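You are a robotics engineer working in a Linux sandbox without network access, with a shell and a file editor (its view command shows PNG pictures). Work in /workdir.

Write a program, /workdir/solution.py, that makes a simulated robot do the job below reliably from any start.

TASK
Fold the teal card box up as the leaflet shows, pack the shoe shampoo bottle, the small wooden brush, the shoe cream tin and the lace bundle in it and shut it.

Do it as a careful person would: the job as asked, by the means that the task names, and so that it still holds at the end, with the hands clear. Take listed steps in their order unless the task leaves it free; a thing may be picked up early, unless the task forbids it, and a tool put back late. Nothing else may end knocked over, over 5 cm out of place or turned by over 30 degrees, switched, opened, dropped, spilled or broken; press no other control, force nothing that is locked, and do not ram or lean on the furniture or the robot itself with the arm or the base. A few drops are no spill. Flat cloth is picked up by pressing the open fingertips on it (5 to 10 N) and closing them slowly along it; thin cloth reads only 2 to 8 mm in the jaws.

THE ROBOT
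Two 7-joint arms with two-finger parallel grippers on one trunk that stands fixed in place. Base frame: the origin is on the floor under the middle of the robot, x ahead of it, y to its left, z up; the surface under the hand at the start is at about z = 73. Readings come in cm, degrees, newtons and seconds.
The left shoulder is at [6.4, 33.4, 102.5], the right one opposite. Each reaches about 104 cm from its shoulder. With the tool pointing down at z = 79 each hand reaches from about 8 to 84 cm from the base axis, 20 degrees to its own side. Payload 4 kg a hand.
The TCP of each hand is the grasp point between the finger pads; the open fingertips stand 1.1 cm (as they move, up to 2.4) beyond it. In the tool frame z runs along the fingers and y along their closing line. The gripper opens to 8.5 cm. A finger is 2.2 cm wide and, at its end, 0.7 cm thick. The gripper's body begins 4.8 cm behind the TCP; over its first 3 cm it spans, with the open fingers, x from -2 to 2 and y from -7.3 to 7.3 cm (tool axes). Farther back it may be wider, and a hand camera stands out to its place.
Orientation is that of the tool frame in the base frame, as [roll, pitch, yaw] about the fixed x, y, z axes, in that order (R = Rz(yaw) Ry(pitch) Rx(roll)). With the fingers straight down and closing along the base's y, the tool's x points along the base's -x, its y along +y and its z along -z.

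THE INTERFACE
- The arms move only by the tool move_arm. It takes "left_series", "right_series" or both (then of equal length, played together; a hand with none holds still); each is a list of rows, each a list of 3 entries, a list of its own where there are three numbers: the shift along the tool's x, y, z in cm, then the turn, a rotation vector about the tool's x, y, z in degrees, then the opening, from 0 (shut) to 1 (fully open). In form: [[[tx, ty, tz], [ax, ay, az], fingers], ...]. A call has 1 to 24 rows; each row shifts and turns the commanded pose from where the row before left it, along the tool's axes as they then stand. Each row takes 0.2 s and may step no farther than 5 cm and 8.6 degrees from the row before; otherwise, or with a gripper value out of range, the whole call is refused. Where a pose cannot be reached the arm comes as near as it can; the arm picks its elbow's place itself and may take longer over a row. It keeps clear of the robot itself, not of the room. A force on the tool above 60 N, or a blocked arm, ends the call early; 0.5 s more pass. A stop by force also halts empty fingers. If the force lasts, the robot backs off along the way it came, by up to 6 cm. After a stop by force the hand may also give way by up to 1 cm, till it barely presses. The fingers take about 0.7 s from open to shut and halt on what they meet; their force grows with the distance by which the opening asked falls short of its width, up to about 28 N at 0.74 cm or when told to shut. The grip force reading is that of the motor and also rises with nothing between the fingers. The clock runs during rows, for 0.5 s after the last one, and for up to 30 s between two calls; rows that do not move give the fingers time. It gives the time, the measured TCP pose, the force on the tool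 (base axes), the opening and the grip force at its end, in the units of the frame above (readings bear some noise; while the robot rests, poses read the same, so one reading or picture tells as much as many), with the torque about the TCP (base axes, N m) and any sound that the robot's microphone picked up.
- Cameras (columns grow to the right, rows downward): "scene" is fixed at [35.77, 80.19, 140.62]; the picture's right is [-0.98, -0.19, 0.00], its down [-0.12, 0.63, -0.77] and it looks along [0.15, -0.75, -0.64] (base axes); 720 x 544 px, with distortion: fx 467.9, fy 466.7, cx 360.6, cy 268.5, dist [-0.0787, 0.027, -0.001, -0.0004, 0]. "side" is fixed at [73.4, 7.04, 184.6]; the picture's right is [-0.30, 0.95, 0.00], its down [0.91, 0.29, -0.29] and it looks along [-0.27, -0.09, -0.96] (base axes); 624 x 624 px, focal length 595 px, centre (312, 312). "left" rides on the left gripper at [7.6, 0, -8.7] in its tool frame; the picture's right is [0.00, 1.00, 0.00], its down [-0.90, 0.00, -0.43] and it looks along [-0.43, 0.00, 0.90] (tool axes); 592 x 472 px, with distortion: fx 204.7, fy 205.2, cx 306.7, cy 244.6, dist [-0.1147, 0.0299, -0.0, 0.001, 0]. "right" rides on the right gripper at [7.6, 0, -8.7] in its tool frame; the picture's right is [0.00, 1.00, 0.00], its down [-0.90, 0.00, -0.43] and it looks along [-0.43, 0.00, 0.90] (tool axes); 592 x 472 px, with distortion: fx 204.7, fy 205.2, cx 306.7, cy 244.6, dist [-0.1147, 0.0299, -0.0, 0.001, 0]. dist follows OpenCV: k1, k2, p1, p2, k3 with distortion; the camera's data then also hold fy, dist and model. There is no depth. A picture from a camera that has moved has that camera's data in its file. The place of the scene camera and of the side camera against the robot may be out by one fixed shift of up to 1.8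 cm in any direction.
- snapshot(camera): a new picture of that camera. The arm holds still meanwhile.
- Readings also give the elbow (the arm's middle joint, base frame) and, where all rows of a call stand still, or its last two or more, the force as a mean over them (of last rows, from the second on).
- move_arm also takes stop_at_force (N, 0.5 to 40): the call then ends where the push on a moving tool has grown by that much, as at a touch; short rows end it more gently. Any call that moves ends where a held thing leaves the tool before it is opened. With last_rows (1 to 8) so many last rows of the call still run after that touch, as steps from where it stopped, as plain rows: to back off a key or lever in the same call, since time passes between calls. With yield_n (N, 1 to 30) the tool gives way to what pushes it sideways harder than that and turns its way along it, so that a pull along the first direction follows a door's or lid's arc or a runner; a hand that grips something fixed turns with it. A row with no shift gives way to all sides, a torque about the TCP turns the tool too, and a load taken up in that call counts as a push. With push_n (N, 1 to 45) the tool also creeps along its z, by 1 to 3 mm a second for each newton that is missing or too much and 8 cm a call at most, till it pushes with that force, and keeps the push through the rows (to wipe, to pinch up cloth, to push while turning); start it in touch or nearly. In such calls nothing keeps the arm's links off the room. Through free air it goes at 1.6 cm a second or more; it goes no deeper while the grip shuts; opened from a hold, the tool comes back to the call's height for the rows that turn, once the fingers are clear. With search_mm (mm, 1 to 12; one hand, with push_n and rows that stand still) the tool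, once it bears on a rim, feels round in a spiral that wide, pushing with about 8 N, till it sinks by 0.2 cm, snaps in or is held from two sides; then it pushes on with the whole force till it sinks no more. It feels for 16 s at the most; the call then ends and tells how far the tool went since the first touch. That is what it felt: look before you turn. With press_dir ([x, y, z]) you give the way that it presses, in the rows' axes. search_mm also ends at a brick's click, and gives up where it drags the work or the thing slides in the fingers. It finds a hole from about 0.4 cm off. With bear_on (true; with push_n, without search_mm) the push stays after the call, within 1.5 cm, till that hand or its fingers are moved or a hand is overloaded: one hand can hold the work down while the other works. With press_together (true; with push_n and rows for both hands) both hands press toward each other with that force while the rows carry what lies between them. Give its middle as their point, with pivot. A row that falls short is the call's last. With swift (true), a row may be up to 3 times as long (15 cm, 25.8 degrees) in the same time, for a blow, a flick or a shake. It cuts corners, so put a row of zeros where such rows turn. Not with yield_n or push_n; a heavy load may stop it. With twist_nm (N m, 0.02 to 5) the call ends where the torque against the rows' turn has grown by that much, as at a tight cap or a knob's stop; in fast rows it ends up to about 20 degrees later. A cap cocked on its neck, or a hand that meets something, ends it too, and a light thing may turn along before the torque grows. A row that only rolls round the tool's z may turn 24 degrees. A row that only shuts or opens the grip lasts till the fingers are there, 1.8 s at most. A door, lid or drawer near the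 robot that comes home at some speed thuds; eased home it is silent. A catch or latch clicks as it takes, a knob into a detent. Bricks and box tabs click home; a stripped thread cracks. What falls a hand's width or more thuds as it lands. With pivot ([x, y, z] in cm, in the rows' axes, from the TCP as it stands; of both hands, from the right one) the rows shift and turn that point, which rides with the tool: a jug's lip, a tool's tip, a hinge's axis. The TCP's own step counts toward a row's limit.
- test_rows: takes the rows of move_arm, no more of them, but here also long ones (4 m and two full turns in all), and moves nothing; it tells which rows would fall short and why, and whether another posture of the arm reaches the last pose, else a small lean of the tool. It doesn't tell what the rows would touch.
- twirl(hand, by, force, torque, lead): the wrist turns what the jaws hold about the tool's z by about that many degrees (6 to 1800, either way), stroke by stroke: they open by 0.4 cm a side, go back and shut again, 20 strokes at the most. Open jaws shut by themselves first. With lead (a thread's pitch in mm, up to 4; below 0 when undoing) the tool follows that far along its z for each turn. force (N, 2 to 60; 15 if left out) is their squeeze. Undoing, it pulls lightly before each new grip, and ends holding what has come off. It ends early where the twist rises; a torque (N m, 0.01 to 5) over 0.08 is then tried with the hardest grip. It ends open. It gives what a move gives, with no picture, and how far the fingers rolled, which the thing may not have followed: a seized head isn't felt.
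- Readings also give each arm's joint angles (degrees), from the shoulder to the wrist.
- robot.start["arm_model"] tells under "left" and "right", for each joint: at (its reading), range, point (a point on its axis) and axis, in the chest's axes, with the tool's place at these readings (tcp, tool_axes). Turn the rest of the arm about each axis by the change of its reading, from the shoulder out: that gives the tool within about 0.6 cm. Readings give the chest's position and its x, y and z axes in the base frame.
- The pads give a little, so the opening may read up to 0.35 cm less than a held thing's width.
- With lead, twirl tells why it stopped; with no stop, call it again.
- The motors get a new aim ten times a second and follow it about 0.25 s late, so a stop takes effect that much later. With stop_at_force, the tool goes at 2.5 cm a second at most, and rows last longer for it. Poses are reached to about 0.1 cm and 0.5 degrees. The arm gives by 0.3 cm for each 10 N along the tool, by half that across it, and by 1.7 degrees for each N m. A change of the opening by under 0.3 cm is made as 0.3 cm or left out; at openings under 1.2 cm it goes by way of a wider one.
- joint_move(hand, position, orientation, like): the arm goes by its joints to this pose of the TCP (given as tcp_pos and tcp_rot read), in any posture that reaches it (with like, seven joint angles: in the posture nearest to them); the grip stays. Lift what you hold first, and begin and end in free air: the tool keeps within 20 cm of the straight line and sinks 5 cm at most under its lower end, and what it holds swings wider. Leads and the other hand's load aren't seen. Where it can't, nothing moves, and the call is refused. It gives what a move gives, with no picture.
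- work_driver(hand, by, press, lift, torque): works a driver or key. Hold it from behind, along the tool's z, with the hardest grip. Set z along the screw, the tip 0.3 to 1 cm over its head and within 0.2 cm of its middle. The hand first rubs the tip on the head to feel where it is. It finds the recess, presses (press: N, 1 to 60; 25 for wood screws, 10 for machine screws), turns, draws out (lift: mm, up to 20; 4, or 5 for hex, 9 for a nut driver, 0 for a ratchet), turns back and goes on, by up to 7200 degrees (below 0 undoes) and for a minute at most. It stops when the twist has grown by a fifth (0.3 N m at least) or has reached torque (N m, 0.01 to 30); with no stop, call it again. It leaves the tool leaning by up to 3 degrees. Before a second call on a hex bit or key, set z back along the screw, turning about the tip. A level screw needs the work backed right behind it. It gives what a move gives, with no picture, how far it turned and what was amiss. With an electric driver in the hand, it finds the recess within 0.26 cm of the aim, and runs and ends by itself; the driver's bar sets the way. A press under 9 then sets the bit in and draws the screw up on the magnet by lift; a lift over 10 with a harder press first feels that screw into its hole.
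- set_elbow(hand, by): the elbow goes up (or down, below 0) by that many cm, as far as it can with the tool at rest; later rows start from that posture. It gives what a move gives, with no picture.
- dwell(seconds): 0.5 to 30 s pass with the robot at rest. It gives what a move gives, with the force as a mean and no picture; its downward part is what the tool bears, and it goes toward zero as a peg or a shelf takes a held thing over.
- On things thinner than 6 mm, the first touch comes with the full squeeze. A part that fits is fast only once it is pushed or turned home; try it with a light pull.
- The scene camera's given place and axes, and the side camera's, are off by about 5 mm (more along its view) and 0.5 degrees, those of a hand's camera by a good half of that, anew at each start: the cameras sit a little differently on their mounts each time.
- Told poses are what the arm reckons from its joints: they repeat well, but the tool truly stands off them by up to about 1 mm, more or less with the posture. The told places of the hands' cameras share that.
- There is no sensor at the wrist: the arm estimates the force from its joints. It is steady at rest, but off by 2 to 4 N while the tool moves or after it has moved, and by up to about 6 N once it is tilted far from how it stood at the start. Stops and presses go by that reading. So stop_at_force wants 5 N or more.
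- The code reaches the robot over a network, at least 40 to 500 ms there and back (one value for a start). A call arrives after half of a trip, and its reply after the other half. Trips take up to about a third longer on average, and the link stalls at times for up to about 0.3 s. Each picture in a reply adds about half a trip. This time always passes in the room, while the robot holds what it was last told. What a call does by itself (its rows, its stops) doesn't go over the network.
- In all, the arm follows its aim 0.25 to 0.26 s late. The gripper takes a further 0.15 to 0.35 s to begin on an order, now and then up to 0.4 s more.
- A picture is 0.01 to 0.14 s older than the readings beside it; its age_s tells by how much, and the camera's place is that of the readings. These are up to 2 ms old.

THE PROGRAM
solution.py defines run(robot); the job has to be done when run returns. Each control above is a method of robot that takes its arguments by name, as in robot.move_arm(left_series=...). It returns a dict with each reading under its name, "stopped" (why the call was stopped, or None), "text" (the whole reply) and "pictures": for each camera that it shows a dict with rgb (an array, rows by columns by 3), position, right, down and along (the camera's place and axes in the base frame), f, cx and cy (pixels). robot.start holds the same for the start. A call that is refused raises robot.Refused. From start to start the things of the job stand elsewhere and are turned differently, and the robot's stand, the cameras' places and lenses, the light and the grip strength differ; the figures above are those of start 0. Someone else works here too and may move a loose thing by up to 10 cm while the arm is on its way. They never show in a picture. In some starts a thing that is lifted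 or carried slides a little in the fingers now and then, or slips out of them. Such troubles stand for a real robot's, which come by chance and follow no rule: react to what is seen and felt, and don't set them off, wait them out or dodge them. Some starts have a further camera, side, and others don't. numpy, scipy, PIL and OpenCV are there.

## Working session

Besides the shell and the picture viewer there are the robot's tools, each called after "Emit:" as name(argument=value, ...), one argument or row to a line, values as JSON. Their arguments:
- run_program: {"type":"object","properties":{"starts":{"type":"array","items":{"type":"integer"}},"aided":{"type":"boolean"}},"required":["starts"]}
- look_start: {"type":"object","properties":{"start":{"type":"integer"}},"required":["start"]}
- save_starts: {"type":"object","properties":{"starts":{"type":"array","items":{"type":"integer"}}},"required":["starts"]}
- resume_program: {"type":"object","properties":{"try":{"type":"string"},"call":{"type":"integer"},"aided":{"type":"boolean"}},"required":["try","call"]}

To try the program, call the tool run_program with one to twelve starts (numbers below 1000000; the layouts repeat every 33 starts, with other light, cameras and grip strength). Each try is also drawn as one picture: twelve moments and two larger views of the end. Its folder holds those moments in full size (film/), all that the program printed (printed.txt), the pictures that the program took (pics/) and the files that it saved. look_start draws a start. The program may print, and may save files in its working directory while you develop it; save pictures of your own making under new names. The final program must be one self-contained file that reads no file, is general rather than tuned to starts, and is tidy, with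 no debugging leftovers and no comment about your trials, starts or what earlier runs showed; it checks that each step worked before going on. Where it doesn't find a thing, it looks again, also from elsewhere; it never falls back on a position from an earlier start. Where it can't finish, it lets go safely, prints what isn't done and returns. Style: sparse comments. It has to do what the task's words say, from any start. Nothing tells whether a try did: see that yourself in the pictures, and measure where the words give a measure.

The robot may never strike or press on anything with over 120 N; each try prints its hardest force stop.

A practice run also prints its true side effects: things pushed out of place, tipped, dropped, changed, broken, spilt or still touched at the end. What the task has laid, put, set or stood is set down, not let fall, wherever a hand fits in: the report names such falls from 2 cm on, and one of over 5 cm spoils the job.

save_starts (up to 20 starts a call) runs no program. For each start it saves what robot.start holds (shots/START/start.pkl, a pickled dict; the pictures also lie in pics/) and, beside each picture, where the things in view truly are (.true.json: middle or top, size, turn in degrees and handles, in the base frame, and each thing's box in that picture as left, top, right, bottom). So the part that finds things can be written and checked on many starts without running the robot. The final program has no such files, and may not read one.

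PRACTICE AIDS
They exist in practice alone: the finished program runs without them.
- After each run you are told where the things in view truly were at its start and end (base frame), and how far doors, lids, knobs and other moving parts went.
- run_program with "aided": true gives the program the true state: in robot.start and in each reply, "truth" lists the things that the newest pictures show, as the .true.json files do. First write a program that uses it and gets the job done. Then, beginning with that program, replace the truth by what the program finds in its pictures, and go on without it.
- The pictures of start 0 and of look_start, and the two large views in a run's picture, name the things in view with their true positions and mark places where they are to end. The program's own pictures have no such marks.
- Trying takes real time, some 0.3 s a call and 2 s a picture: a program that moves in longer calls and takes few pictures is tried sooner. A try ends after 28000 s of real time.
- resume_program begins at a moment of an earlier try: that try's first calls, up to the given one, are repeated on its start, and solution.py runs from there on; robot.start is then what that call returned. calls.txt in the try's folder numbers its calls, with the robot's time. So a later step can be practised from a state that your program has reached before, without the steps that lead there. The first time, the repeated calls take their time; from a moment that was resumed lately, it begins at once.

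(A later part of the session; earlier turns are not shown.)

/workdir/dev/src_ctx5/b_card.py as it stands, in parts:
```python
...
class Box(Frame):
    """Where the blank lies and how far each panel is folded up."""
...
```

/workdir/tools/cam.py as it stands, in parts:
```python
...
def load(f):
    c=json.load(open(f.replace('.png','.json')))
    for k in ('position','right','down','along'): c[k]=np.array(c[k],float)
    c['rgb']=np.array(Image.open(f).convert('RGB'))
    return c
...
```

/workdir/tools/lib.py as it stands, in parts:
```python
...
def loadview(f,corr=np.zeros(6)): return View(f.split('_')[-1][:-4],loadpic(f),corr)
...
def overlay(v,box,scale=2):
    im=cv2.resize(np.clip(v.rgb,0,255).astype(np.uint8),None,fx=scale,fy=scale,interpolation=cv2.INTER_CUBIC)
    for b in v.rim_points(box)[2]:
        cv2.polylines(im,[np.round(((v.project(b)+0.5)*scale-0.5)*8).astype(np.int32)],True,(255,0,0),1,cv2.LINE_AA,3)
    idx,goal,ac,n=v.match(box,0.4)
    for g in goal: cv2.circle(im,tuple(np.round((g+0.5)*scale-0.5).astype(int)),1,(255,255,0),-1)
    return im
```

```bash
cd /workdir && cat src/f_fold.py
```

```text
LENGTH = {'side': 5.8, 'wing': 5.1, 'inner': 6.05, 'flap': 5.3}


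def curl(wall, inner, along, out=0.0):
    """A point of the inner wall in the front crease's axes, with both walls at these slopes."""
    middle = (wall + inner) / 2
    return (5.81 * cos(wall) + 0.68 * cos(middle) + along * cos(inner) + out * sin(inner),
            0.15 + 5.81 * sin(wall) + 0.68 * sin(middle) + along * sin(inner) - out * cos(inner))


class Folder(Bench):
    """The steps of the leaflet."""

    def drag(self, _):
        """Moves the flat blank toward its place under two fingertips, which slip a little as they go."""
        arms = self.arms
        goal = self.work_place()
        self.holding = None
        spots = dict(zip(HANDS if self.lid_left() else HANDS[::-1], (26, -18)))

        def strokes():
            box, out = self.box, {}
            far = max(np.linalg.norm(goal.point(0, y, 0) - box.point(0, y, 0)) for y in spots.values())
            part = min(1, 13 / far)
            aim = Frame(*(box.origin + (goal.origin - box.origin) * part)[:2], box.yaw + wrap(goal.yaw - box.yaw) * part)
            for hand, y in spots.items():
                while box.point(0, y, 0)[0] < self.edge + 3 and abs(y) > 8:
                    y *= 0.9
                shift = aim.point(0, y, 0) - box.point(0, y, 0)
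                start = box.point(0, y, 0) - box.axes[:, 0] * 0.3 * (shift @ box.axes[:, 0])
                ends = start, np.maximum(start + shift * 1.45, (self.edge + 3, -100, 0))
                lean = math.degrees(math.asin(np.clip((max(distance(hand, p) for p in ends) - 67) / 33.4, 0, 0.75)))
                out[hand] = [pressing(p, bearing(hand, start) + 180, lean, bearing(hand, start)) for p in ends]
            return out, int(4 + far * part * 1.2)

        self.approach(lambda: {hand: s[0].raised(9) for hand, s in strokes()[0].items()}, HANDS, 9, anywhere=True)
        if self.in_place():
            return
        lines, count = strokes()
        arms.move({hand: [start.raised(1.2)] for hand, (start, _) in lines.items()})
        arms.move({hand: [start.raised(-0.1)] for hand, (start, _) in lines.items()}, speed=3, settle=1)
        arms.move({hand: [start.toward(end, (i + 1) / count).raised(-0.1) for i in range(count)]
                   for hand, (start, end) in lines.items()}, settle=1)
        arms.move({hand: [arms.aim[hand].raised(10)] for hand in HANDS}, settle=1)
        shifts = [(end.tip - start.tip) / 1.45 for start, end in lines.values()]
        ends = [self.box.point(0, y, 0) + shift for y, shift in zip(spots.values(), shifts)]
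        along = ends[0] - ends[1]
        middle = (18 * ends[0] + 26 * ends[1]) / 44
        self.box = self.box.moved(*middle[:2], math.degrees(math.atan2(along[1], along[0])) - 90)
        self.look(*HANDS)

    def pry(self, hand, crease, length, y, heading, count):
        """Lifts a flat panel a little, by the friction of a finger pushed against its cut edge."""
        arms = self.arms

        def at(r, z):
            return crease.pose((r + 0.55, y, z), heading, (2, 0))

        inward = cos(crease.yaw - bearing(hand, crease.origin))
        deeper = 0.08 * (count % 2)
        arms.go(hand, at(length + 0.6, 0.8), settle=1)
        # A push toward the robot makes the arm rise, so the finger is sent deeper to keep it on the table.
        rise = max(inward, 0)
        arms.go(hand, at(length + 0.6, -0.2 - 0.15 * rise - deeper), speed=3)
        push, z = 1.9, min(-0.1, -0.15 - 0.45 * inward) - deeper
        arms.go(hand, at(length, -0.12 - 0.28 * rise - deeper), at(length - push, z - 0.3 * rise), speed=2)
        z += 0.5
        arms.go(hand, at(length - push, z), speed=0.6, settle=1)
        for _ in range(2):
            miss = 18 - arms.force(hand) @ crease.axes[:, 0]
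            if miss < 2:
                break
            if miss > 12:
                raise Trouble('the finger slipped over the edge of the card')
            push += 0.12 * miss
            z -= 0.022 * inward * miss
            arms.go(hand, at(length - push, z), speed=2, settle=1)
        arms.go(hand, *[at(length * cos(t) - push, z + (length - 0.5) * (sin(t) - sin(3))) for t in range(5, 39, 3)])
        if arms.force(hand) @ crease.axes[:, 0] < 6:
            raise Trouble('the card slipped off the finger')
        arms.go(hand, at(length + 1.2, 3.5), speed=8)

    def stand(self, hand, name, y, heading, count):
        """Stands a flat panel of the held blank up, and ends with it pinched."""
        arms = self.arms
        length = LENGTH[name if isinstance(name, str) else name[0]]

        def crease():
            return self.box.at(0, -15.3, -90) if name == 'inner' else self.box.crease(name)

        def at(r, z, width=6.5, lean=5):
            return crease().pose((r - width / 2, y, z + width / 2 * sin(lean)), heading, (lean, 0), width)

        if self.box.folds[name] < 20:
            self.look(hand)
            self.pry(hand, crease(), length, y, heading, count)
            self.box.folds[name] = 14.0
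        arms.go(hand, at(length + 1.0, 9), settle=3)
        self.look(hand)
        scale = length / 5.8
        arms.go(hand, at(length + 1.0, 3))
        arms.go(hand, at(length + 1.0, 0.2), speed=10)
        arms.go(hand, *[at(r * scale, z * scale) for r, z in
                        ((4.7, 0.2), (4.5, 1.0), (4.2, 1.7), (3.8, 2.3), (3.2, 2.8), (2.4, 3.1))], speed=2.5)
        arms.go(hand, at(1.0, 3.5 * scale, 3, 0), at(0.15, 3.6 * scale, 0, 0), speed=3, settle=3)
        if not 0.12 < arms.width(hand) < 0.8:
            raise Trouble('the card is not between the fingers')
        self.box.folds[name] = 45.0

    def bend_over(self, hand, name, y, heading, top, seconds):
        """Creases a panel well past upright, since card springs back."""
        arms = self.arms
        crease, length = self.box.crease(name), LENGTH[name[0]]
        radius = length - 0.9

        def at(r, z):
            return crease.pose((r - 1.25, y, z), heading, width=2.5)

        def bent(angle):
            return at(radius * cos(angle) + 0.15 * sin(angle), 0.15 + radius * sin(angle) - 0.15 * cos(angle))

        arms.go(hand, at(0.6, length * 0.62), settle=2)
        arms.go(hand, *map(bent, [*range(90, top, 6), top]), settle=1)
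        extra = 0
        for _ in range(3):
            lag = arms.actual(hand).tip[2] - bent(top).tip[2]
            if lag < 0.25:
                break
            extra = min(extra + lag * 0.7, 1.0)
            arms.go(hand, bent(top).raised(-extra), settle=4)
        arms.go(hand, bent(top).raised(-0.4 * extra))
        arms.wait(seconds)
        arms.go(hand, *map(bent, range(top, 90, -10)), at(1.25, radius), at(1.25, 10))
        self.box.folds[name] = top * 0.58

    def fold_up(self, name, count):
        """Folds a side or a lid wing up with the left hand while the right one holds the blank down."""
        arms = self.arms
        kind, side = name
        sign = math.copysign(1, self.box.crease(name).axes[1, 1])
        pry_y, bend_y, hold_y, lean, top = (1, 1, -1, 35, 154) if kind == 'side' else (0, 2.5, -2, 38, 162)

        def held():
            return pressing(self.box.crease(name).point(-abs(PANELS[name].hinge[0]), hold_y * sign, 0), -90, lean, -90)

        def hover(r, z):
            return self.box.crease(name).pose((r, pry_y * sign, z), 90 * sign)

        self.approach(lambda: {'left': hover(LENGTH[kind] + 1.2, 10), 'right': held().raised(12)}, ['left'])
        self.hold('right', held(), 37, self.box.crease(name).yaw)
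        self.stand('left', name, pry_y * sign, 90 * sign, count)
        more = 6 if name in self.bent else 0
        self.bend_over('left', name, bend_y * sign, 90 * sign, top + more, 5 + more)
        self.bent.add(name)
        lifted = arms.aim['right'].raised(13)
        arms.move({'right': [lifted, lifted.but(tip=lifted.tip - (0, 6, 0))], 'left': [hover(0, 15), hover(-2, 15)]}, settle=1)
        ears = [('ear', side, end) for end in (1, -1) if kind == 'side']
        self.box.folds.update(dict.fromkeys(ears, -22.0))
        self.look('left', unsure=[name, *ears])

    def fold_ear(self, name, _):
        arms = self.arms
        _, side, end = name
        slope = min(self.box.folds['side', side], 90)
        up = np.array([side * cos(slope), 0, sin(slope)])
        inward = np.array([-side * sin(slope), 0, cos(slope)])
        away = bearing('left', self.box.point(side * 10, end * 9, 0))
        heading = min((90, 270), key=lambda d: abs(wrap(self.box.yaw + d + side * end * 69 - away)))
        begin = float(np.clip(self.box.folds[name], -30, 90))

        def at(angle, width, height=3.2):
            point = np.array([side * 10.15, end * 8.82, 0.15]) + up * height + 4.3 * (
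                cos(angle) * np.array([0, end, 0]) + sin(angle) * inward)
            return self.box.pose(point, heading + side * end * angle, (side * (90 - slope), 0), width)

        def held():
            return pressing(self.box.point(-side * 6, -19 if self.lid_left() else 19, 0), -90, 35, -90)

        if self.holding == side:
            self.approach(lambda: {'left': at(begin, 6, 10.5)}, ['left'])
        else:
            self.approach(lambda: {'left': at(begin, 6, 10.5), 'right': held().raised(11)}, ['left'])
            self.hold('right', held(), 15)
            self.look('left')
        self.holding = None
        arms.go('left', at(begin, 6))
        arms.go('left', at(begin, 0), speed=2, settle=4)
        if not 0.12 < arms.width('left') < 0.8:
            raise Trouble('the ear is not between the fingers')
        arms.go('left', *[at(angle, 0) for angle in np.linspace(begin, 150, math.ceil((150 - begin) / 6) + 1)[1:]], settle=1)
        arms.wait(4.5)
        arms.go('left', *[at(angle, 0) for angle in range(144, 83, -6)])
        arms.go('left', at(84, 3), settle=3)
        arms.go('left', at(84, 3, 11), settle=1)
        self.box.folds[name] = 84.0
        self.look('left', unsure=[name])
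        self.holding = side

    def roll_front(self, count):
        """Raises the front wall, rolls the inner wall over the ears and presses its tabs home."""
        arms = self.arms
        hand = 'right' if self.lid_left() else 'left'
        holder = OTHER[hand]
        sign = 1 if self.lid_left() else -1
        heading = 90 * sign

        def held():
            return pressing(self.box.point(0, 3, 0), self.box.yaw + 90, 35, self.box.yaw + 90 - heading)

        def at(r, z, width, lean=0):
            return self.box.crease('front').pose(
                (r - width / 2 * cos(lean), 0, z + width / 2 * sin(lean)), heading, (lean, 0), width)

        self.holding = None
        arms.clicks = 0
        flat = self.box.folds['front'] < 20
        self.approach(lambda: {hand: at(13.4, 10 if flat else 14, 0), holder: held().raised(13)}, [hand], 12)
        if hand == 'left':
            arms.swing_elbow(hand, -48, -22)
        self.hold(holder, held(), 30)
        if flat:
            self.stand(hand, 'inner', 0, heading, count)
            arms.go(hand, *[at(*curl(wall, 90, 3.3), 0) for wall in range(5, 51, 5)], speed=5)
            arms.go(hand, at(*curl(50, 90, 3.3, 0.15), 2), settle=2)
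            arms.go(hand, *[at(*curl(wall, inner, 4.2, 0.15), 2)
                            for wall, inner in ((60, 112), (75, 131), (90, 149), (90, 165), (88, 182))], speed=4)
            arms.go(hand, at(-3.5, 9, 2), at(1, 10, 2), at(3, 13, 2), speed=8)
            self.box.folds.update({'front': 45.0, 'top': 2.0, 'inner': 41.0})
        arms.go(hand, at(11.5, 11, 5.5, 20), at(11.5, 9, 5.5, 45), at(11.5, 4.9, 5.5, 45))
        arms.go(hand, *[at(*place) for place in (
            (7, 4.9, 5.5, 45), (3.9, 4.9, 5.5, 45), (2, 4.5, 5.5, 45), (0.3, 4.1, 5.5, 45), (0.15, 4.1, 5.0, 30),
            (0.15, 4.1, 4.5, 15), (0.15, 3.9, 4.0, 0))], speed=3, settle=1)
        for z, width in ((2.4, 3.5), (1.7, 2.2), (1.7, 1.2)):
            arms.go(hand, at(0.15, z, width), speed=3, settle=1)
        self.box.folds.update({'front': 90.0, 'top': 50.0, 'inner': 124.0})
        crease = self.box.crease('front')
        for spread in range(15, -6, -1):
            cage = crease.pose((-0.45, 2 * sign, 1.9), heading, (0, spread * sign), 1.5)
            if cage.stretch(hand) < STRETCHED - 0.5:
                break
        arms.go(hand, crease.pose((-0.45, 0, 1.9), heading, width=1.5), cage, speed=3, settle=2)
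        ridge = crease.pose((-0.6, -5 * sign, 6.1), heading, (-20, (spread - 35) * sign))
        arms.go(holder, arms.aim[holder].raised(10), ridge.raised(4))
        self.hold(holder, ridge, 34)
        for width in (1.2, 0, 1.3) * 3:
            if arms.clicks < 2:
                arms.go(hand, cage.but(width=width), settle=5)
        arms.go(holder, ridge.raised(4), self.rest(holder))
        arms.go(hand, cage.but(width=6.5), settle=4)
        arms.go(hand, cage.but(width=6.5, lean=(0, 0)).raised(8), at(-3, 15, 0), settle=1)
        self.box.folds.update({'front': 90.0, 'top': 84.0, 'inner': 96.0})
        self.box.folds.update({(kind, side, *end): 89.0 for side in (1, -1) for kind, end in (('side', ()), ('ear', (-1,)))})
        if arms.clicks < 2:
            raise Trouble('the tabs did not both click home')
        self.look(hand, unsure=['front'])

    def turn_box(self, _):
        """Brings the box beside the tray. To turn it round, its lid is lifted and swung past the robot."""
        goal = self.work_place()
        route = [(*goal.origin[:2], 0, 0)]
        if abs(wrap(self.box.yaw)) > 40:
            x = min(self.edge + 19, 55.5)
            y = max(SHOULDER['left'][1] - math.sqrt(68 ** 2 - (x + 11.7) ** 2), self.tray_side(x - 15, x + 15) + 19, 4)
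            swing = [(x, y, yaw, 15) for yaw in (135, 90, 45) if yaw < self.box.yaw % 360 - 10]
            route = [(*self.box.origin[:2], self.box.yaw, 15), *swing, (goal.origin[0], y, 15, 15), *route]
        self.arms.travel({'right': self.rest('right').but(tip=(self.edge + 4, -30, TABLE + 22))}, settle=0)
        self.slide('front', route)

    def watch(self):
        """Where the left hand waits over the open lid, with the box in its picture."""
        return self.box.pose((-7, 30, 27), 0, width=FULL)

    def raise_lid(self, count):
        """Stands the lid's flap up and, by it, raises the back wall and the lid."""
        arms = self.arms

        def held(y, lean):
            return pressing(self.box.point(0, y, 0), -90, lean, -90)

        def at(back, width, along=3.3):
            slope = 90 + min(max(back - 45, 0), 28)
            return self.box.crease('back').pose((23.1 * cos(back) + along * cos(slope), 0, 0.15 + 23.1 * sin(back) + along * sin(slope)),
                                                -90, (90 - slope, 0), width)

        self.approach(lambda: {'left': self.box.crease('flap').pose((6.5, 0, 10), -90), 'right': held(23.5, 38).raised(13)},
                      ['left'], self.clearance())
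        self.hold('right', held(23.5, 38), 32)
        self.stand('left', 'flap', 0, -90, count)
        arms.go('right', arms.aim['right'].raised(13), held(1, 30).raised(12))
        self.hold('right', held(1, 30), 25)
        arms.go('left', *[at(back, 0) for back in range(4, 93, 4)], speed=8)
        arms.wait(5)
        arms.go('left', *[at(back, 0) for back in range(88, 47, -4)], speed=8)
        arms.go('left', at(48, 5), settle=3)
        arms.go('left', at(48, 5, 10))
        self.box.folds.update({'back': 34.0, 'flap': 46.0})
        arms.move({'right': [arms.aim['right'].raised(13), self.overlook('right', self.box.point(14, 6, 0), 90, 17)],
                   'left': [arms.aim['left'].raised(4), self.watch()]}, settle=1)
        self.look(*HANDS, ranges={'back': (0, 60), 'flap': (0, 90)})

    def put_in_place(self):
        if self.latched:
            self.attempt('move the box beside the tray', self.turn_box, self.in_place)
        elif self.box.folds['front'] < 20:
            self.attempt('lay the blank straight', self.drag, self.in_place, tries=10)

    def step(self, what, action, done, ranges, exact=False):
        """Attempts a step, and first brings the box back whenever it has strayed."""
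        def act(count):
            if not self.in_place(0 if exact and count else SLACK):
                self.put_in_place()
            action(count)

        self.attempt(what, act, done, ranges, 6)

    def fold(self):
        """The leaflet's steps up to the open box."""
        def angle(name):
            return self.box.folds[name]

        near = -1 if self.lid_left() else 1
        if not self.latched:
            self.put_in_place()
        for name in (('side', near), ('side', -near)):
            self.step('fold a side up', partial(self.fold_up, name), lambda: angle(name) > 82, {name: (0, 96)}, True)
        for name in [('ear', side, end) for side in (near, -near) for end in (1, -1)]:
            self.step('fold an ear in', partial(self.fold_ear, name), lambda: angle(name) > 70, {name: (-36, 96)})
        self.step('lock the front wall', self.roll_front, lambda: angle('front') > 82, {'front': (0, 90), 'inner': (0, 120)})
        self.latched = True
        self.box.folds.update({'front': 90.0, 'top': 84.0, 'inner': 96.0})
        self.put_in_place()
        for name in (('wing', -1), ('wing', 1)):
            self.step('fold a lid wing up', partial(self.fold_up, name), lambda: angle(name) > 88, {name: (0, 108)}, True)
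        self.step('raise the lid', self.raise_lid, lambda: angle('back') > 20, {'back': (0, 60), 'flap': (0, 96)})
```

```bash
cd /workdir && cat src/g_pack.py dev/trace.py
```

```text
class Packer(Folder):
    """Packing the goods and shutting the lid."""

    def base(self, point):
        """The height of the surface under a point."""
        if (abs(self.tray.local(point)[:2]) < (13.75, 6.25)).all():
            return 0.4
        return CARD if (abs(self.box.local(point)[:2]) < (10, 9)).all() else 0.0

    def spot(self, goods, near, radius):
        """Notes where the right hand's camera sees these goods."""
        view = self.view('right')
        for good in goods:
            self.goods[good.name] = find_good(view, good, near, radius, self.base(near))

    def seek(self, good):
        """Looks for a good on the tray, in the box and on the table round them."""
        tray, box = self.tray.origin, self.box.origin
        places = [(tray, self.tray.yaw + 90), (box, 90)]
        places += [(middle + (x, 0, 0), 0) for middle in ((tray + box) / 2, tray, box) for x in (0, -14, 14)]
        for point, heading in places:
            self.arms.travel({'right': self.overlook('right', point, self.outward(point, heading), 21)}, 14)
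            self.spot([g for g in GOODS if g is good or not self.goods.get(g.name)], point, 24)
            if self.goods[good.name]:
                return
        raise Trouble(f'the {good.name} is nowhere to be seen')

    @staticmethod
    def outward(point, heading):
        """This heading or its opposite, whichever points away from the right shoulder."""
        away = bearing('right', point)
        return away + wrap(2 * (heading - away)) / 2

    def packed(self, good):
        place = self.goods.get(good.name)
        return bool(place) and all((abs(self.box.local(place.point(end * (good.length / 2 - 1), 0, 0))[:2]) < (9.3, 8.2)).all()
                                   for end in (1, -1))

    def pick(self, good):
        """Grips a good across its width. Gives the hand's pose."""
        arms = self.arms
        wide = good.width + 1.5

        def grip(z, width):
            place = self.goods[good.name]
            round_top = good.length == good.width
            heading = bearing('right', place.origin) if round_top else self.outward(place.origin, place.yaw)
            pose = Pose(place.point(0, 0, self.base(place.origin) + 0.7 + z), heading, width=width).reachable('right')
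            return pose.raised(0.9 * sin(abs(pose.lean @ way(heading + 90)[:2])))

        for _ in range(5):
            if not self.goods.get(good.name):
                self.seek(good)
            before, hover = self.goods[good.name].origin, grip(10, wide)
            arms.travel({'right': hover.but(tip=hover.tip - way(hover.heading) * 3)}, 11)
            self.spot([good], before, 13)
            if self.goods[good.name] and np.linalg.norm(self.goods[good.name].origin - before) < 2:
                break
        else:
            raise Trouble(f'the {good.name} does not stay in place')
        arms.go('right', grip(6, wide), grip(2.4, wide), settle=1)
        arms.go('right', grip(0, wide), stop_at_force=14)
        arms.go('right', grip(0, good.width - 0.8), settle=4)
        return arms.aim['right']

    def grips(self, good):
        return abs(self.arms.width('right') - good.width) < 0.5

    def set_down(self, good, pose):
        """Lowers the good in the fingers until it touches, at about this pose, and lets go."""
        arms = self.arms
        arms.go('right', pose.raised(1.4), speed=10, settle=1)
        try:
            arms.go('right', pose.raised(-0.3), stop_at_force=8)
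        except Trouble:
            if not self.grips(good):
                raise
        arms.loaded = False
        down = arms.actual('right').but(width=good.width + 0.9)
        arms.go('right', down.raised(0.1), settle=3)
        arms.go('right', down.but(tip=down.tip - down.axes()[:, 2] * 8))

    def pack(self, good, _):
        arms = self.arms

        def over(z):
            x, y = good.place
            z += CARD + 0.7 * cos(good.lean) + good.width / 2 * sin(abs(good.lean))
            return self.box.pose((x + 0.7 * sin(good.lean), y, z), 90, (good.lean, home.lean @ way(home.heading)[:2]), home.width)

        arms.travel({'left': self.watch()}, 27, settle=0)
        home = self.pick(good)
        self.goods[good.name] = None
        if not self.grips(good):
            raise Trouble(f'the {good.name} is not between the fingers')
        arms.loaded = True
        try:
            arms.go('right', home.raised(2), speed=10)
            arms.go('right', home.above(9), over(7.8), settle=1)
            if not self.grips(good):
                raise Trouble(f'the {good.name} slipped out of the fingers')
            if self.look('left') > 0.3:
                self.approach(lambda: {'right': over(7.8)}, ['left'], 9, anywhere=True)
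            self.set_down(good, over(0))
        except Trouble:
            if arms.loaded and self.grips(good):
                arms.go('right', arms.aim['right'].above(10), home.above(10))
                self.set_down(good, home)
            raise
        self.count_packed([good])

    def count_packed(self, goods):
        self.arms.travel({'right': self.overlook('right', self.box.point(0, -1, 0), self.box.yaw + 90, 15)}, 9)
        self.spot(goods, self.box.origin, 14)

    def front_finger(self, r, z, lean):
        return self.box.crease('front').pose((r + 1.1 * cos(lean), 0, z - 1.1 * sin(lean)), 0, (lean, 0))

    def crease_lid(self):
        """With one finger, pushes the back wall upright and bends the lid over the box."""
        arms, crease = self.arms, self.box.crease('back')

        def at(r, z):
            return crease.pose((r + 1.1, 0, z), 0)

        def lid(angle, along):
            return at(0.15 * cos(angle) - along * sin(angle), 5.96 + along * cos(angle) + 0.15 * sin(angle))

        arms.go('left', at(23.5, 24), at(23.5, 7))
        arms.go('left', *[at(23.1 * cos(back) + 0.15, 23.1 * sin(back) - 2.5) for back in range(25, 91, 5)],
                *[lid(angle, 14.6 - angle / 15) for angle in range(5, 61, 5)], speed=8)
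        arms.wait(3)
        arms.go('left', *[lid(angle, 11) for angle in range(50, -1, -10)], at(12, 19), speed=8)
        self.box.folds.update({'back': 45.0, 'lid': 30.0})

    def shut(self, _):
        """The open left hand brings the lid down while a right finger steers the flap behind the front wall."""
        arms, finger = self.arms, self.front_finger

        def jaws(r, z, lean):
            return self.box.crease('back').pose((r - 4 * cos(lean), 0, z + 4 * sin(lean)), -90, (lean, 0), 8)

        arms.travel({'left': self.watch().above(self.clearance() + 2)}, self.clearance() + 2, settle=0)
        self.approach(lambda: {'right': finger(2, 13, 45)}, HANDS, 13)
        arms.go('right', finger(2, 5, 45), finger(0.2, 5, 45))
        arms.go('left', self.box.crease('back').pose((21, 0, self.clearance() + 6), 0))
        if self.box.folds['lid'] < 20:
            self.crease_lid()
        else:
            arms.go('left', self.box.crease('back').pose((19, 0, 19), 0))
        arms.go('left', jaws(14, 12, 40), jaws(13, 5.5, 60))
        arms.go('left', jaws(4, 5.5, 60), jaws(1.5, 4.5, 60), jaws(0.15, 3.5, 55), jaws(0.15, 3.5, 43), speed=5, settle=1)
        self.box.folds.update({'back': 88.0, 'lid': 62.0})
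        arms.go('right', finger(5, 5, 45), finger(6, 9, 8))
        arms.go('right', finger(2.3, 9.2, 8), finger(1.2, 8.3, 8), finger(0, 7.2, 8), finger(-1.3, 6.9, 8), speed=3, settle=1)
        for lean in (37, 31):
            arms.go('left', jaws(0.15, 3.5, lean), speed=3, settle=1)
        arms.go('right', finger(3, 7.5, 8), speed=4)
        arms.go('left', jaws(0.15, 3.5, 24), speed=3, settle=1)
        arms.go('left', jaws(2, 9, 24), jaws(6, 16, 24))
        arms.go('right', finger(3, 12, 0), finger(-4, 12, 0))
        arms.go('right', finger(-4, 5.9, 0), speed=5, settle=1)
        arms.wait(4)
        arms.go('right', finger(-4, 7, 0), speed=2)
        self.box.folds.update({'back': 88.0, 'lid': 91.0, 'flap': 88.0})
        self.check_lid()

    def check_lid(self):
        """Looks at the lid from both sides, once it has had time to spring back."""
        self.arms.travel({'left': self.overlook('left', self.box.point(-14, 0, 0), -90, 22),
                          'right': self.overlook('right', self.box.point(14, -1, 0), 90, 22)}, 22)
        self.arms.wait(3)
        self.look(*HANDS, ranges={'lid': (30, 96), 'back': (36, 90)})

    def is_shut(self):
        return self.box.folds['back'] > 80 and self.box.folds['back'] + self.box.folds['lid'] > 174

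    def fill(self):
        for _ in range(3):
            for good in GOODS:
                self.attempt(f'pack the {good.name}', partial(self.pack, good), partial(self.packed, good), tries=5)
            self.count_packed(GOODS)
            if all(map(self.packed, GOODS)):
                return
        raise Trouble('could not keep all goods in the box')

    def close(self):
        self.step('shut the lid', self.shut, self.is_shut, {'back': (12, 90), 'lid': (0, 96), 'flap': (20, 100)})

    def leave(self):
        self.withdraw()
        try:
            self.arms.travel({hand: self.rest(hand).above(30) for hand in HANDS}, 30)
        except Trouble:
            pass



# ---- development tracer (never in the final program) ----
import sys, pickle, base64, time
LOG = open('trace.txt', 'w')
TRUE = {('side', -1): 'left side', ('side', 1): 'right side', ('ear', -1, -1): 'left front ear', ('ear', 1, -1): 'right front ear',
        ('ear', -1, 1): 'left back ear', ('ear', 1, 1): 'right back ear', 'front': 'front wall', 'top': 'wall top', 'inner': 'inner wall',
        'back': 'back wall', 'lid': 'lid', ('wing', -1): 'left lid wing', ('wing', 1): 'right lid wing', 'flap': 'lid flap'}
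AB = dict(zip(TRUE, 'LS RS lfe rfe lbe rbe FW WT IW BW LID lw rw FL'.split()))
class Spy:
    def __init__(self, robot):
        self.r, self.start, self.Refused, self.n, self.t, self.truth = robot, robot.start, robot.Refused, FIRST, robot.start.get('t', 0), {}
        self.last = {}; self.job = None; self.see(robot.start)
    def see(self, reply):
        T = reply.get('truth') or []
        if isinstance(T, dict): T = T.get('things', [])
        self.now = {t['name'].replace('teal card box ', ''): t for t in T}
        self.truth.update(self.now)
    def __getattr__(self, name):
        def call(**k):
            reply = getattr(self.r, name)(**k); self.n += 1; self.t = reply.get('t', self.t); self.see(reply)
            if name == 'joint_move': log('  jm %s %s' % (k['hand'], reply[k['hand'] + '_joint angles']))
            for line in reply.get('text', '').split('\n'):
                if line.startswith(('stopped in', 'heard')) or 'out of reach' in line: log('  ! ' + line[:200])
            return reply
        return call
def log(s):
    print('%d %.0f %s' % (SPY.n, SPY.t, s), file=LOG, flush=True)
def caller():
    f = sys._getframe(2)
    while f.f_code.co_name in ('go', 'travel', '_move', 'approach', '_look', '<lambda>'): f = f.f_back
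    return '%s:%d' % (f.f_code.co_name, f.f_lineno)
def changes():
    out = ''
    for k, n in TRUE.items():
        if n in SPY.now and abs(SPY.now[n]['now'] - SPY.last.get(k, 0)) > 1.5:
            SPY.last[k] = SPY.now[n]['now']; out += ' %s=%.0f' % (AB[k], SPY.last[k])
    b = SPY.now.get('teal card box')
    if b:
        v = np.array([*b['centre'], b['yaw'] / 4, b['tilt'] / 4])
        if abs(v - SPY.last.get('box', 0)).max() > 0.25:
            SPY.last['box'] = v; out += ' [%.1f %.1f %.1f y%.0f t%.0f]' % (*b['centre'], b['yaw'], b['tilt'])
    return out
def true_yaw():
    d = SPY.now; b = d['teal card box']; c = np.array(b['centre'][:2]); ys = []
    for n, off in (('front wall', 90), ('back wall', -90), ('left side', 180), ('right side', 0)):
        if n in d:
            v = np.array(d[n]['pivot'][:2]) - c; ys.append(wrap(math.degrees(math.atan2(v[1], v[0])) + off - b['yaw']))
    return b['yaw'] + (0.7 * np.mean(ys) if ys else 0)
_move0, _look0, _att0, _view0 = Arms.move, Bench.look, Bench.attempt, Bench.view
def _move(self, paths, *a, **k):
    who = caller()
    try: _move0(self, paths, *a, **k)
    finally:
        s = ''; box = SPY.job.box if SPY.job and SPY.job.box else Frame(0, 0, 0)
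        for h in HANDS:
            F = self.force(h) @ box.axes
            if h in paths or abs(F).max() > 45:
                s += ' %s(%.1f %.1f %.2f|%.0f %.0f %.0f|w%.1f)' % (h[0], *box.local(self.actual(h).tip), *F, self.width(h))
        if 'roll_front' in who and 'right' in paths and SPY.job.box.folds['top'] == 50: s += ' elb%s' % np.round(self.read['left_elbow'])
        log(who + s + changes())
_plan0 = Arms.plan
def _plan(self, stages, height):
    r = _plan0(self, stages, height)
    if r[1] < 2.3 or len(stages) > 1: log('  plan %s gap %.1f' % ([''.join(h[0] for h in g) for g in stages], r[1]))
    return r
Arms.plan = _plan
LOOKS = []
def _look(self, *hands, **k):
    who = caller(); before = self.box; n0 = SPY.n; t0 = time.process_time()
    try:
        r = _look0(self, *hands, **k)
    except Trouble:
        log('LOOK FAILED %s %s' % (who, changes())); raise
    finally:
        LOOKS.append(dict(n=n0, hands=hands, k={a: b for a, b in k.items() if a != 'earlier'}, box=(*before.origin[:2], before.yaw, dict(before.folds)), cor=dict(self.corrections), latched=self.latched, truth=SPY.now))
        pickle.dump(LOOKS, open('looks.pkl', 'wb'))
    b = self.box; s = ''
    if 'teal card box' in SPY.now:
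        s = 'err %.2f %.2f %.1f' % (*(b.origin[:2] - SPY.now['teal card box']['centre'][:2]), wrap(b.yaw - true_yaw()))
        s += ''.join(' %s%+.0f' % (AB[p], b.folds[p] - SPY.now[n]['now']) for p, n in TRUE.items() if n in SPY.now and abs(b.folds[p] - SPY.now[n]['now']) > 2.5)
    log('LOOK %s %s seen %.0f sh %.2f wr %.3f db %.2f %s cpu%.1f' % (who, hands[0][0], b.seen, b.share, b.wrong, b.doubt, s, time.process_time() - t0))
    return r
def state(job):
    d = {k: v for k, v in vars(job).items() if k not in ('robot', 'arms', 'box', 'tray', 'goods')}
    d['goods'] = {k: v and (*v.origin[:2], v.yaw) for k, v in job.goods.items()}
    d['box'] = job.box and (*job.box.origin[:2], job.box.yaw, job.box.folds); d['tray'] = job.tray and (*job.tray.origin[:2], job.tray.yaw)
    d['aim'] = {h: vars(p) for h, p in job.arms.aim.items()}
    return d
STATES = {}; FAILS = []; MAXFAIL = 4
class Enough(Exception): pass
def _att(self, what, action, done, *a, **k):
    def act(count):
        STATES[SPY.n] = pickle.loads(pickle.dumps(state(self))); pickle.dump(STATES, open('states.pkl', 'wb'))
        log('== %s %d j3 %s' % (what, count, [round(self.arms.read[h + '_joint angles'][2]) for h in HANDS]))
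        if count and 'straight' not in what:
            FAILS.append(what)
            if len(FAILS) > MAXFAIL: raise Enough(what)
        return action(count)
    return _att0(self, what, act, done, *a, **k)
Arms.move, Bench.look, Bench.attempt = _move, _look, _att
def spied(robot, cls):
    global SPY
    SPY = Spy(robot); job = SPY.job = cls(SPY)
    if RESUME:
        d = pickle.loads(base64.b64decode(RESUME))
        job.arms.aim = {h: Pose(**v) for h, v in d.pop('aim').items()}
        job.goods = {k: v and Frame(*v) for k, v in d.pop('goods', {}).items()}
        job.box, job.tray = Box(*d.pop('box')), Frame(*d.pop('tray')); vars(job).update(d)
    return job
def finish(job):
    STATES[SPY.n] = state(job); pickle.dump(STATES, open('states.pkl', 'wb')); print('end', SPY.n, SPY.t, FAILS)
_spot0 = Packer.spot
def _spot(self, goods, near, radius):
    t0 = time.process_time(); _spot0(self, goods, near, radius); s = ''
    for g in goods:
        f, t = self.goods[g.name], SPY.now.get(g.name); s += ' ' + g.name.split()[-1]
        if f: s += ' sc%.2f' % f.score + (' in(%.1f %.1f)' % tuple(self.box.local(f.origin)[:2]) if self.packed(g) else '')
        else: s += ' NONE'
        if t and f: s += ' err(%.1f %.1f %.0f)' % (*Frame(*t['centre'][:2], t['yaw']).local(f.origin)[:2], wrap(2 * (f.yaw - t['yaw'])) / 2)
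        if t and (not f or t['tilt'] > 3): s += ' TRUE %s t%.0f' % (t['centre'], t['tilt'])
    log('SPOT' + s + ' cpu%.1f' % (time.process_time() - t0))
Packer.spot = _spot
```

```bash
cd /workdir && ls runs | tail -12; for s in 39 38; do echo "--- $s"; awk '/== lock the front wall 0/{p=1} /== move the box|== fold a lid/{p=0} p' runs/050_start$s/trace.txt | cut -c1-190 | grep -v "^.* pry:\|stand:" | tail -62; done
```

```text
047_start46
047_start53
048_start37
048_start38
048_start39
048_start40
048_start41
048_start60
050_start38
050_start39
050_start41
050_start60
--- 39
141 257 == lock the front wall 0 j3 [-23, -25]
142 262 roll_front:1137 l(0.1 -22.6 10.02|-1 -2 -1|w0.0) r(-0.0 3.0 13.35|-0 -1 -0|w0.0)
143 262 LOOK roll_front:1137 l seen 70 sh 0.81 wr 0.003 db 0.04 err 0.18 -0.12 0.1 RS-3 cpu0.1
144 263 hold:860 r(0.0 2.9 1.95|-0 -2 1|w0.0)
145 265 hold:863 r(-0.1 2.8 0.42|3 2 12|w0.0)
146 266 hold:863 r(-0.1 2.8 0.42|8 8 30|w0.0)
160 288 roll_front:1143 l(0.1 -13.2 8.45|-4 -3 -3|w0.3) rfe=85 FW=51 WT=3 IW=37
161 289 roll_front:1144 l(0.2 -12.3 8.51|-1 -3 -2|w2.0) FW=48 IW=44
162 293 roll_front:1145 l(0.1 -3.6 6.57|-2 -1 4|w2.0) LS=87 RS=87 lfe=90 rfe=90 FW=89 WT=11 IW=83
163 296 roll_front:1147 l(0.1 -11.2 12.92|-2 -3 1|w2.0) lfe=88 rfe=88 FW=44 WT=1 IW=40
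164 298 roll_front:1149 l(0.1 -18.8 6.70|-2 -3 -2|w5.5)
166 305 roll_front:1150 l(0.1 -7.3 3.92|-0 -6 0|w4.1) lfe=90 rfe=90 FW=90 WT=11 IW=115
167 306 roll_front:1154 l(-0.1 -7.6 2.57|-4 -5 3|w3.6) IW=131
168 307 roll_front:1154 l(-0.0 -8.1 1.96|-3 -3 4|w2.7) WT=26 IW=130
169 308 roll_front:1154 l(-0.0 -8.5 1.88|-2 -2 4|w1.8) WT=40 IW=127 [52.5 23.6 73.1 y-179 t0]
170 310   ! stopped in row 5 (left hand): the held thing left the tool; the commanded pose is now the measured one
171 312 roll_front:1161 l(-1.8 -8.7 1.82|1 -3 1|w1.7) WT=47 IW=123 [53.1 23.7 73.1 y180 t0]
172 314 roll_front:1163 r(4.7 -8.5 9.92|2 -2 -1|w0.0) elb[ 40.  37. 128.] [53.4 23.7 73.2 y-180 t0]
173 316 hold:860 r(4.8 -8.4 7.52|0 -1 0|w0.0)
174 317 hold:863 r(4.6 -8.7 6.51|4 5 18|w0.0) WT=48 BW=-2
175 318 hold:863 r(4.6 -8.8 6.37|7 7 26|w0.0) WT=61 IW=112 [53.4 23.8 73.6 y-180 t3]
176 319 hold:863 r(4.6 -8.5 3.46|1 3 -0|w0.0) WT=55 IW=119 BW=-0 [52.4 23.8 73.2 y173 t0]
177 321 hold:863 r(4.9 -8.6 2.89|-1 -1 0|w0.0) [52.0 23.8 73.2 y171 t0]
178 324 withdraw:817 l(-2.0 -8.8 2.24|-2 -4 2|w6.0) FW=88 WT=44 IW=104 [52.2 25.1 73.2 y170 t0]
179 325 withdraw:817 l(-3.5 -8.7 9.02|-1 -2 -1|w6.0)
180 326 withdraw:817 l(-3.5 -8.7 16.12|-2 -1 -1|w6.0)
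181 328 withdraw:817 r(4.8 -8.5 2.75|1 -1 1|w0.0)
182 329 withdraw:817 r(6.9 -6.5 9.04|-1 -2 -1|w0.0) lfe=88 rfe=88 FW=52 WT=30 IW=72 [52.2 25.8 73.2 y169 t0]
183 330 withdraw:817 r(6.8 -6.6 15.85|0 -2 -1|w0.0)
184 333 inspect:829 r(6.6 43.3 21.88|1 -2 -0|w0.0)
185 337 inspect:832 l(-6.9 9.1 19.11|-1 -2 -0|w8.5)
187 339 inspect:834 l(6.1 9.0 19.06|-1 -1 -1|w8.5)
188 339 LOOK inspect:836 l seen 196 sh 0.76 wr 0.005 db 0.04 err 0.00 0.10 -0.1 rfe-4 IW+52 cpu0.3
189 341   jm left [15.1, 25.9, -13.6, 96.4, 7.0, 58.6, -121.2]
190 343   jm right [5.7, 20.5, -16.5, 96.3, 6.4, 64.3, -23.9]
190 343 == lock the front wall 1 j3 [-14, -16]
191 347 roll_front:1137 l(0.0 -22.6 14.00|-1 -5 -1|w0.0) r(0.0 3.0 13.31|0 -1 0|w0.0)
192 347 LOOK roll_front:1137 l seen 55 sh 0.57 wr 0.011 db 0.07 err 0.09 1.32 -0.2 lfe-5 rfe-4 FW+27 WT+20 IW+52 cpu0.1
193 349 hold:860 r(0.0 3.0 1.93|1 -2 0|w0.0)
194 350 hold:863 r(-0.0 2.8 0.41|4 3 13|w0.0)
195 351 hold:863 r(-0.1 2.7 0.42|7 10 28|w0.0)
196 354 roll_front:1149 l(0.1 -18.6 6.86|-1 -3 -1|w5.5)
198 360 roll_front:1150 l(0.0 -6.9 4.37|0 1 8|w4.2) LS=90 RS=90 FW=82 WT=20 IW=107
199 362   ! stopped in row 4 (left hand): the held thing left the tool; the commanded pose is now the measured one
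200 364 roll_front:1154 l(-0.0 -7.5 2.41|-3 -1 0|w3.5) lfe=90 rfe=90 FW=88 WT=42 IW=110 [52.5 26.4 73.1 y169 t0]
201 365 roll_front:1154 l(-0.0 -8.1 1.71|-1 1 -0|w2.2) FW=90 WT=49 IW=122
202 366 roll_front:1154 l(-0.1 -8.3 1.60|-2 4 -3|w1.3) WT=54
203 368 roll_front:1161 l(-1.9 -8.4 1.79|3 3 1|w1.4)
204 370 roll_front:1163 r(5.0 -8.7 9.90|1 -1 0|w0.0) elb[ 40.  40. 126.] IW=120 [53.0 27.1 73.2 y169 t0]
205 372 hold:860 r(5.0 -8.6 7.40|1 -1 0|w0.0)
206 373 hold:863 r(5.0 -8.9 6.72|4 5 18|w0.0) BW=-2 [53.0 27.2 73.4 y169 t2]
207 374 hold:863 r(5.0 -9.2 6.64|5 9 27|w0.0) WT=59 IW=116 [53.0 27.2 73.9 y169 t5]
208 375 hold:863 r(5.0 -9.4 6.47|4 6 28|w0.0) WT=76 IW=104 [52.5 27.0 74.5 y166 t8]
209 376   ! heard: click, click
209 376 hold:863 r(5.0 -9.5 6.42|4 8 32|w0.0) WT=81 IW=100
210 381 roll_front:1168 r(-2.7 47.3 22.01|0 -0 1|w0.0) elb[ 40.  40. 126.] BW=-0 [52.5 27.0 73.2 y166 t0]
211 382 roll_front:1169 l(-2.1 -8.7 1.79|0 -2 1|w6.5)
212 384 roll_front:1170 l(-0.1 -6.2 14.90|-1 -4 -1|w0.0)
213 384 LOOK roll_front:1175 l seen 88 sh 0.66 wr 0.006 db 0.05 err 0.04 -0.03 -0.1 WT+4 IW-3 cpu0.1
--- 38
130 250 == lock the front wall 0 j3 [-30, -34]
131 255 roll_front:1137 l(0.1 -22.5 9.99|-1 -1 1|w0.0) r(0.0 3.0 13.34|1 -1 3|w0.0)
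132 255 LOOK roll_front:1137 l seen 73 sh 0.83 wr 0.002 db 0.05 err 0.13 -0.18 0.2 cpu0.1
133 256 hold:860 r(-0.0 3.0 1.90|0 0 3|w0.0)
134 258 hold:863 r(-0.1 2.8 0.51|3 6 18|w0.0)
135 259 hold:863 r(-0.1 2.8 0.51|7 12 34|w0.0)
149 282 roll_front:1143 l(0.0 -13.2 8.55|-2 -5 -2|w0.3) rfe=86 FW=52 WT=3 IW=36
150 283 roll_front:1144 l(0.1 -12.3 8.55|-1 -4 -0|w2.0) FW=49 IW=43
151 287 roll_front:1145 l(0.1 -3.6 6.56|0 -1 5|w2.0) LS=87 RS=87 lfe=90 rfe=90 FW=89 WT=11 IW=83
152 290 roll_front:1147 l(-0.0 -11.2 12.95|-1 -1 -0|w2.0) lfe=88 rfe=87 FW=44 WT=1 IW=40
153 292 roll_front:1149 l(0.0 -18.7 6.84|-4 0 2|w5.5)
155 300 roll_front:1150 l(0.0 -7.4 4.05|1 -8 7|w4.0) lfe=90 rfe=90 FW=90 WT=11 IW=114
156 301   ! stopped in row 4 (left hand): the held thing left the tool; the commanded pose is now the measured one
157 303 roll_front:1154 l(-0.1 -7.7 2.60|0 -4 3|w3.5) IW=132
158 304 roll_front:1154 l(-0.2 -8.2 2.00|1 -1 4|w2.5) WT=28 IW=129
159 306 roll_front:1154 l(-0.2 -8.6 1.89|-1 2 3|w1.7) WT=41 IW=127
160 308 roll_front:1161 l(-1.6 -8.7 1.89|8 -0 3|w1.7) WT=44 IW=125 [49.2 22.8 73.1 y179 t0]
161 310 roll_front:1163 r(4.9 -8.6 9.94|-1 2 2|w0.0) elb[ 38.  37. 129.] [49.6 22.8 73.2 y179 t0]
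162 311 hold:860 r(5.0 -8.6 7.54|0 2 2|w0.0)
163 312 hold:863 r(4.9 -8.9 6.72|6 8 20|w0.0) WT=48 IW=122 BW=-2 [49.7 22.8 73.4 y179 t2]
164 314 hold:863 r(4.9 -9.2 6.68|5 12 31|w0.0) WT=52 IW=121 [49.7 22.9 73.8 y179 t4]
165 314 hold:863 r(4.9 -9.2 6.49|6 12 34|w0.0) WT=71 IW=104
166 317 roll_front:1167 l(-2.2 -9.2 1.83|-1 -7 -1|w1.5)
167 319 roll_front:1167 l(-2.2 -9.2 1.84|-1 -8 -0|w1.0) IW=110 [49.5 22.9 73.3 y178 t1]
168 321   ! heard: click, click
168 321 roll_front:1167 l(-2.2 -9.2 1.86|-2 -6 -2|w1.4) LS=89 WT=84 IW=96 [49.5 22.9 73.7 y177 t3]
169 326 roll_front:1168 r(10.9 42.5 21.92|1 2 -0|w0.0) elb[ 38.  37. 129.] BW=-0 [49.3 22.6 73.2 y177 t0]
170 328 roll_front:1169 l(-2.0 -8.7 1.93|1 -1 1|w6.5)
171 330 roll_front:1170 l(0.0 -6.2 15.06|-0 -2 1|w0.0)
172 330 LOOK roll_front:1175 l seen 106 sh 0.80 wr 0.001 db 0.06 err 0.03 -0.11 -0.1 rbe+3 cpu0.1
173 333   jm right [12.3, 9.9, -11.4, 110.3, 2.2, 60.0, -24.7]
```

```bash
cd /workdir && python3 - <<'E'
import pickle
L=pickle.load(open('runs/050_start39/looks.pkl','rb'))
for l in L:
    if 186<=l['n']<=192:
        print(l['n'],l['hands'],l['k'],[round(x,1) for x in l['box'][:3]],{k:round(v) for k,v in l['box'][3].items() if k in('front','top','inner')},{k:l['truth'][k]['now'] for k in ('front wall','wall top','inner wall') if k in l['truth']})
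E
for s in 41 60; do echo "--- $s"; awk '/== lock the front wall 0/{p=1} /== move the box|== fold a lid/{p=0} p' runs/050_start$s/trace.txt | cut -c1-170 | tail -14; done; ls runs/050_start39/pics | sed -n 1,200p | tr '\n' ' ' | cut -c1-900
```

```text
187 ('left',) {'ranges': {'front': (0, 90), 'inner': (0, 120)}} [np.float64(52.4), np.float64(23.4), -179.6] {'front': 90, 'top': 50, 'inner': 124} {'inner wall': 72.0}
191 ('left',) {} [np.float64(52.2), np.float64(25.9), -190.8] {'front': 79, 'top': 50, 'inner': 124} {'front wall': 51.9, 'wall top': 30.4, 'inner wall': 72.0}
--- 41
166 303 roll_front:1154 r(0.2 -8.7 2.26|-1 -4 12|w1.5) RS=87 WT=47 IW=123
167 305 roll_front:1161 r(1.4 -8.6 1.75|-8 -4 3|w1.6) elb[ 38.  50. 123.] [56.6 15.7 73.1 y0 t0]
168 308 roll_front:1163 l(-5.1 -8.6 10.08|-2 1 -1|w0.0) [57.2 15.8 73.2 y0 t0]
169 309 hold:860 l(-5.2 -8.6 7.62|-0 1 0|w0.0)
170 310 hold:863 l(-5.0 -8.7 6.68|-9 5 31|w0.0) WT=72 IW=101
171 312 roll_front:1167 r(2.0 -8.7 1.79|-0 -3 1|w1.5) elb[ 31.  30. 136.]
172 314 roll_front:1167 r(2.1 -8.9 1.81|0 -4 1|w0.9) elb[ 31.  30. 136.] IW=109
173 317   ! heard: click, click
173 317 roll_front:1167 r(2.0 -8.9 1.83|-0 -0 1|w1.3) elb[ 31.  29. 136.] RS=89 WT=81 IW=98 BW=-2 [57.3 15.8 73.4 y0 t2]
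174 321 roll_front:1168 l(-10.3 36.0 21.94|-2 1 1|w0.0) BW=-0 [57.2 15.8 73.2 y0 t0]
175 324 roll_front:1169 r(1.9 -8.6 1.90|0 -1 1|w6.5) elb[ 20.  41. 141.]
176 325 roll_front:1170 r(-0.1 -6.0 15.01|-0 0 0|w0.0) elb[ 20.  41. 141.]
177 325 LOOK roll_front:1175 r seen 98 sh 0.78 wr 0.004 db 0.06 err -0.00 -0.15 -0.0 WT+3 cpu0.1
178 327   jm right [36.0, 56.7, -13.2, 42.4, 11.0, 81.7, -45.1]
--- 60
172 354 roll_front:1161 l(-1.5 -8.7 1.86|5 2 3|w1.7) WT=44 IW=125 [55.0 17.7 73.1 y-180 t0]
173 356 roll_front:1163 r(5.0 -8.7 9.94|-2 3 1|w0.0) elb[ 41.  35. 125.] WT=49 IW=122 [55.5 17.6 73.2 y-179 t0]
174 358 hold:860 r(5.0 -8.6 7.61|-2 1 1|w0.0)
175 359 hold:863 r(4.9 -9.0 6.70|4 8 20|w0.0) BW=-2 [55.5 17.7 73.4 y-180 t2]
176 361 hold:863 r(4.9 -9.2 6.74|5 8 30|w0.0) WT=51 [55.5 17.7 73.8 y-180 t4]
177 362 hold:863 r(4.9 -9.4 6.69|5 9 33|w0.0) WT=53 IW=121
178 365   ! stopped in row 6 (left hand): the held thing left the tool; the commanded pose is now the measured one
179 366   ! heard: click, click
179 366 roll_front:1167 l(-2.1 -9.1 1.86|-4 -6 -3|w1.2) WT=82 IW=98 [55.4 17.9 73.2 y179 t0]
180 370 roll_front:1168 r(8.8 37.5 22.00|-1 0 1|w0.0) elb[ 41.  34. 125.] BW=0 [54.9 17.4 73.2 y177 t0]
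181 371 roll_front:1169 l(-2.0 -8.7 1.95|-0 1 -1|w6.5)
182 374 roll_front:1170 l(-0.0 -6.1 15.04|0 1 -1|w0.0)
183 374 LOOK roll_front:1175 l seen 93 sh 0.79 wr 0.005 db 0.06 err -0.10 -0.09 0.0 WT+3 cpu0.1
184 377   jm right [5.6, 20.3, -16.6, 96.6, 6.4, 64.0, -24.1]
000_left.json 000_left.png 000_right.json 000_right.png 000_scene.json 000_scene.png 000_side.json 000_side.png 004_left.json 004_left.png 005_right.json 005_right.png 009_left.json 009_left.png 010_right.json 010_right.png 015_left.json 015_left.png 016_right.json 016_right.png 023_left.json 023_left.png 024_right.json 024_right.png 028_left.json 028_left.png 029_right.json 029_right.png 035_left.json 035_left.png 036_right.json 036_right.png 039_left.json 039_left.png 046_left.json 046_left.png 057_left.json 057_left.png 072_left.json 072_left.png 076_left.json 076_left.png 082_left.json 082_left.png 092_left.json 092_left.png 108_left.json 108_left.png 112_left.json 112_left.png 116_left.json 116_left.png 128_left.json 128_left.png 131_left.json 131_left.png 142_left.json 142_left.png 144_left.json 144_left.png 149_left.json 149_left.png 159_left.json 159_left.png 162_left.json 162_le
```

```bash
cd /workdir && cat tools/lib.py; ls runs/050_start39/pics | grep -E "^18|^19" | tr '\n' ' '; cat runs/050_start39/pics/188_left.json | head -c 700
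```

```text
import json,pickle,glob,time,sys
sys.path.insert(0,'/workdir/tools')
for f in sorted(glob.glob('/workdir/src/[a-y]_*.py')): exec(compile(open(f).read(),f,'exec'))
from PIL import Image
def loadpic(f):
    c=json.load(open(f.replace('.png','.json'))); c['rgb']=np.array(Image.open(f).convert('RGB')); return c
def loadview(f,corr=np.zeros(6)): return View(f.split('_')[-1][:-4],loadpic(f),corr)
def truths(n):
    out={}
    for f in glob.glob('/workdir/shots/%d/pics/*.true.json'%n):
        d=json.load(open(f)); d=d if isinstance(d,list) else d['things']
        out.update({t['name']:t for t in d})
    return out
def overlay(v,box,scale=2):
    im=cv2.resize(np.clip(v.rgb,0,255).astype(np.uint8),None,fx=scale,fy=scale,interpolation=cv2.INTER_CUBIC)
    for b in v.rim_points(box)[2]:
        cv2.polylines(im,[np.round(((v.project(b)+0.5)*scale-0.5)*8).astype(np.int32)],True,(255,0,0),1,cv2.LINE_AA,3)
    idx,goal,ac,n=v.match(box,0.4)
    for g in goal: cv2.circle(im,tuple(np.round((g+0.5)*scale-0.5).astype(int)),1,(255,255,0),-1)
    return im
187_left.json 187_left.png cat: runs/050_start39/pics/188_left.json: No such file or directory
```

```bash
cd /workdir && ls runs/050_start39/pics | grep png | tr '\n' ' ' | cut -c250-900; cat > /tmp/o.py <<'E'
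exec(open('/workdir/tools/lib.py').read())
L=pickle.load(open('/workdir/runs/050_start39/looks.pkl','rb'))
l=[x for x in L if x['n']==191][0]
b=Box(*l['box']); ims=[]
fs=sorted(glob.glob('/workdir/runs/050_start39/pics/1[89]*_left.png')); print(fs)
for f in fs[:3]:
    v=loadview(f,l['cor']['left']); ims.append(overlay(v,b,1))
Image.fromarray(np.hstack(ims)).save('/tmp/o.png')
E
python3 /tmp/o.py
```

```text
t.png 072_left.png 076_left.png 082_left.png 092_left.png 108_left.png 112_left.png 116_left.png 128_left.png 131_left.png 142_left.png 144_left.png 149_left.png 159_left.png 162_left.png 172_left.png 174_left.png 179_left.png 187_left.png 222_left.png 224_left.png 229_left.png 251_left.png 255_left.png 263_left.png 269_left.png 275_left.png 284_left.png 296_left.png 301_left.png 308_left.png 316_left.png 328_left.png 330_left.png 334_left.png 343_left.png 361_left.png 362_right.png 365_right.png 367_right.png 374_left.png 380_right.png 383_right.png 389_left.png 395_right.png 399_right.png 405_left.png 411_right.png 414_right.png 420_left.png
['/workdir/runs/050_start39/pics/187_left.png']
```

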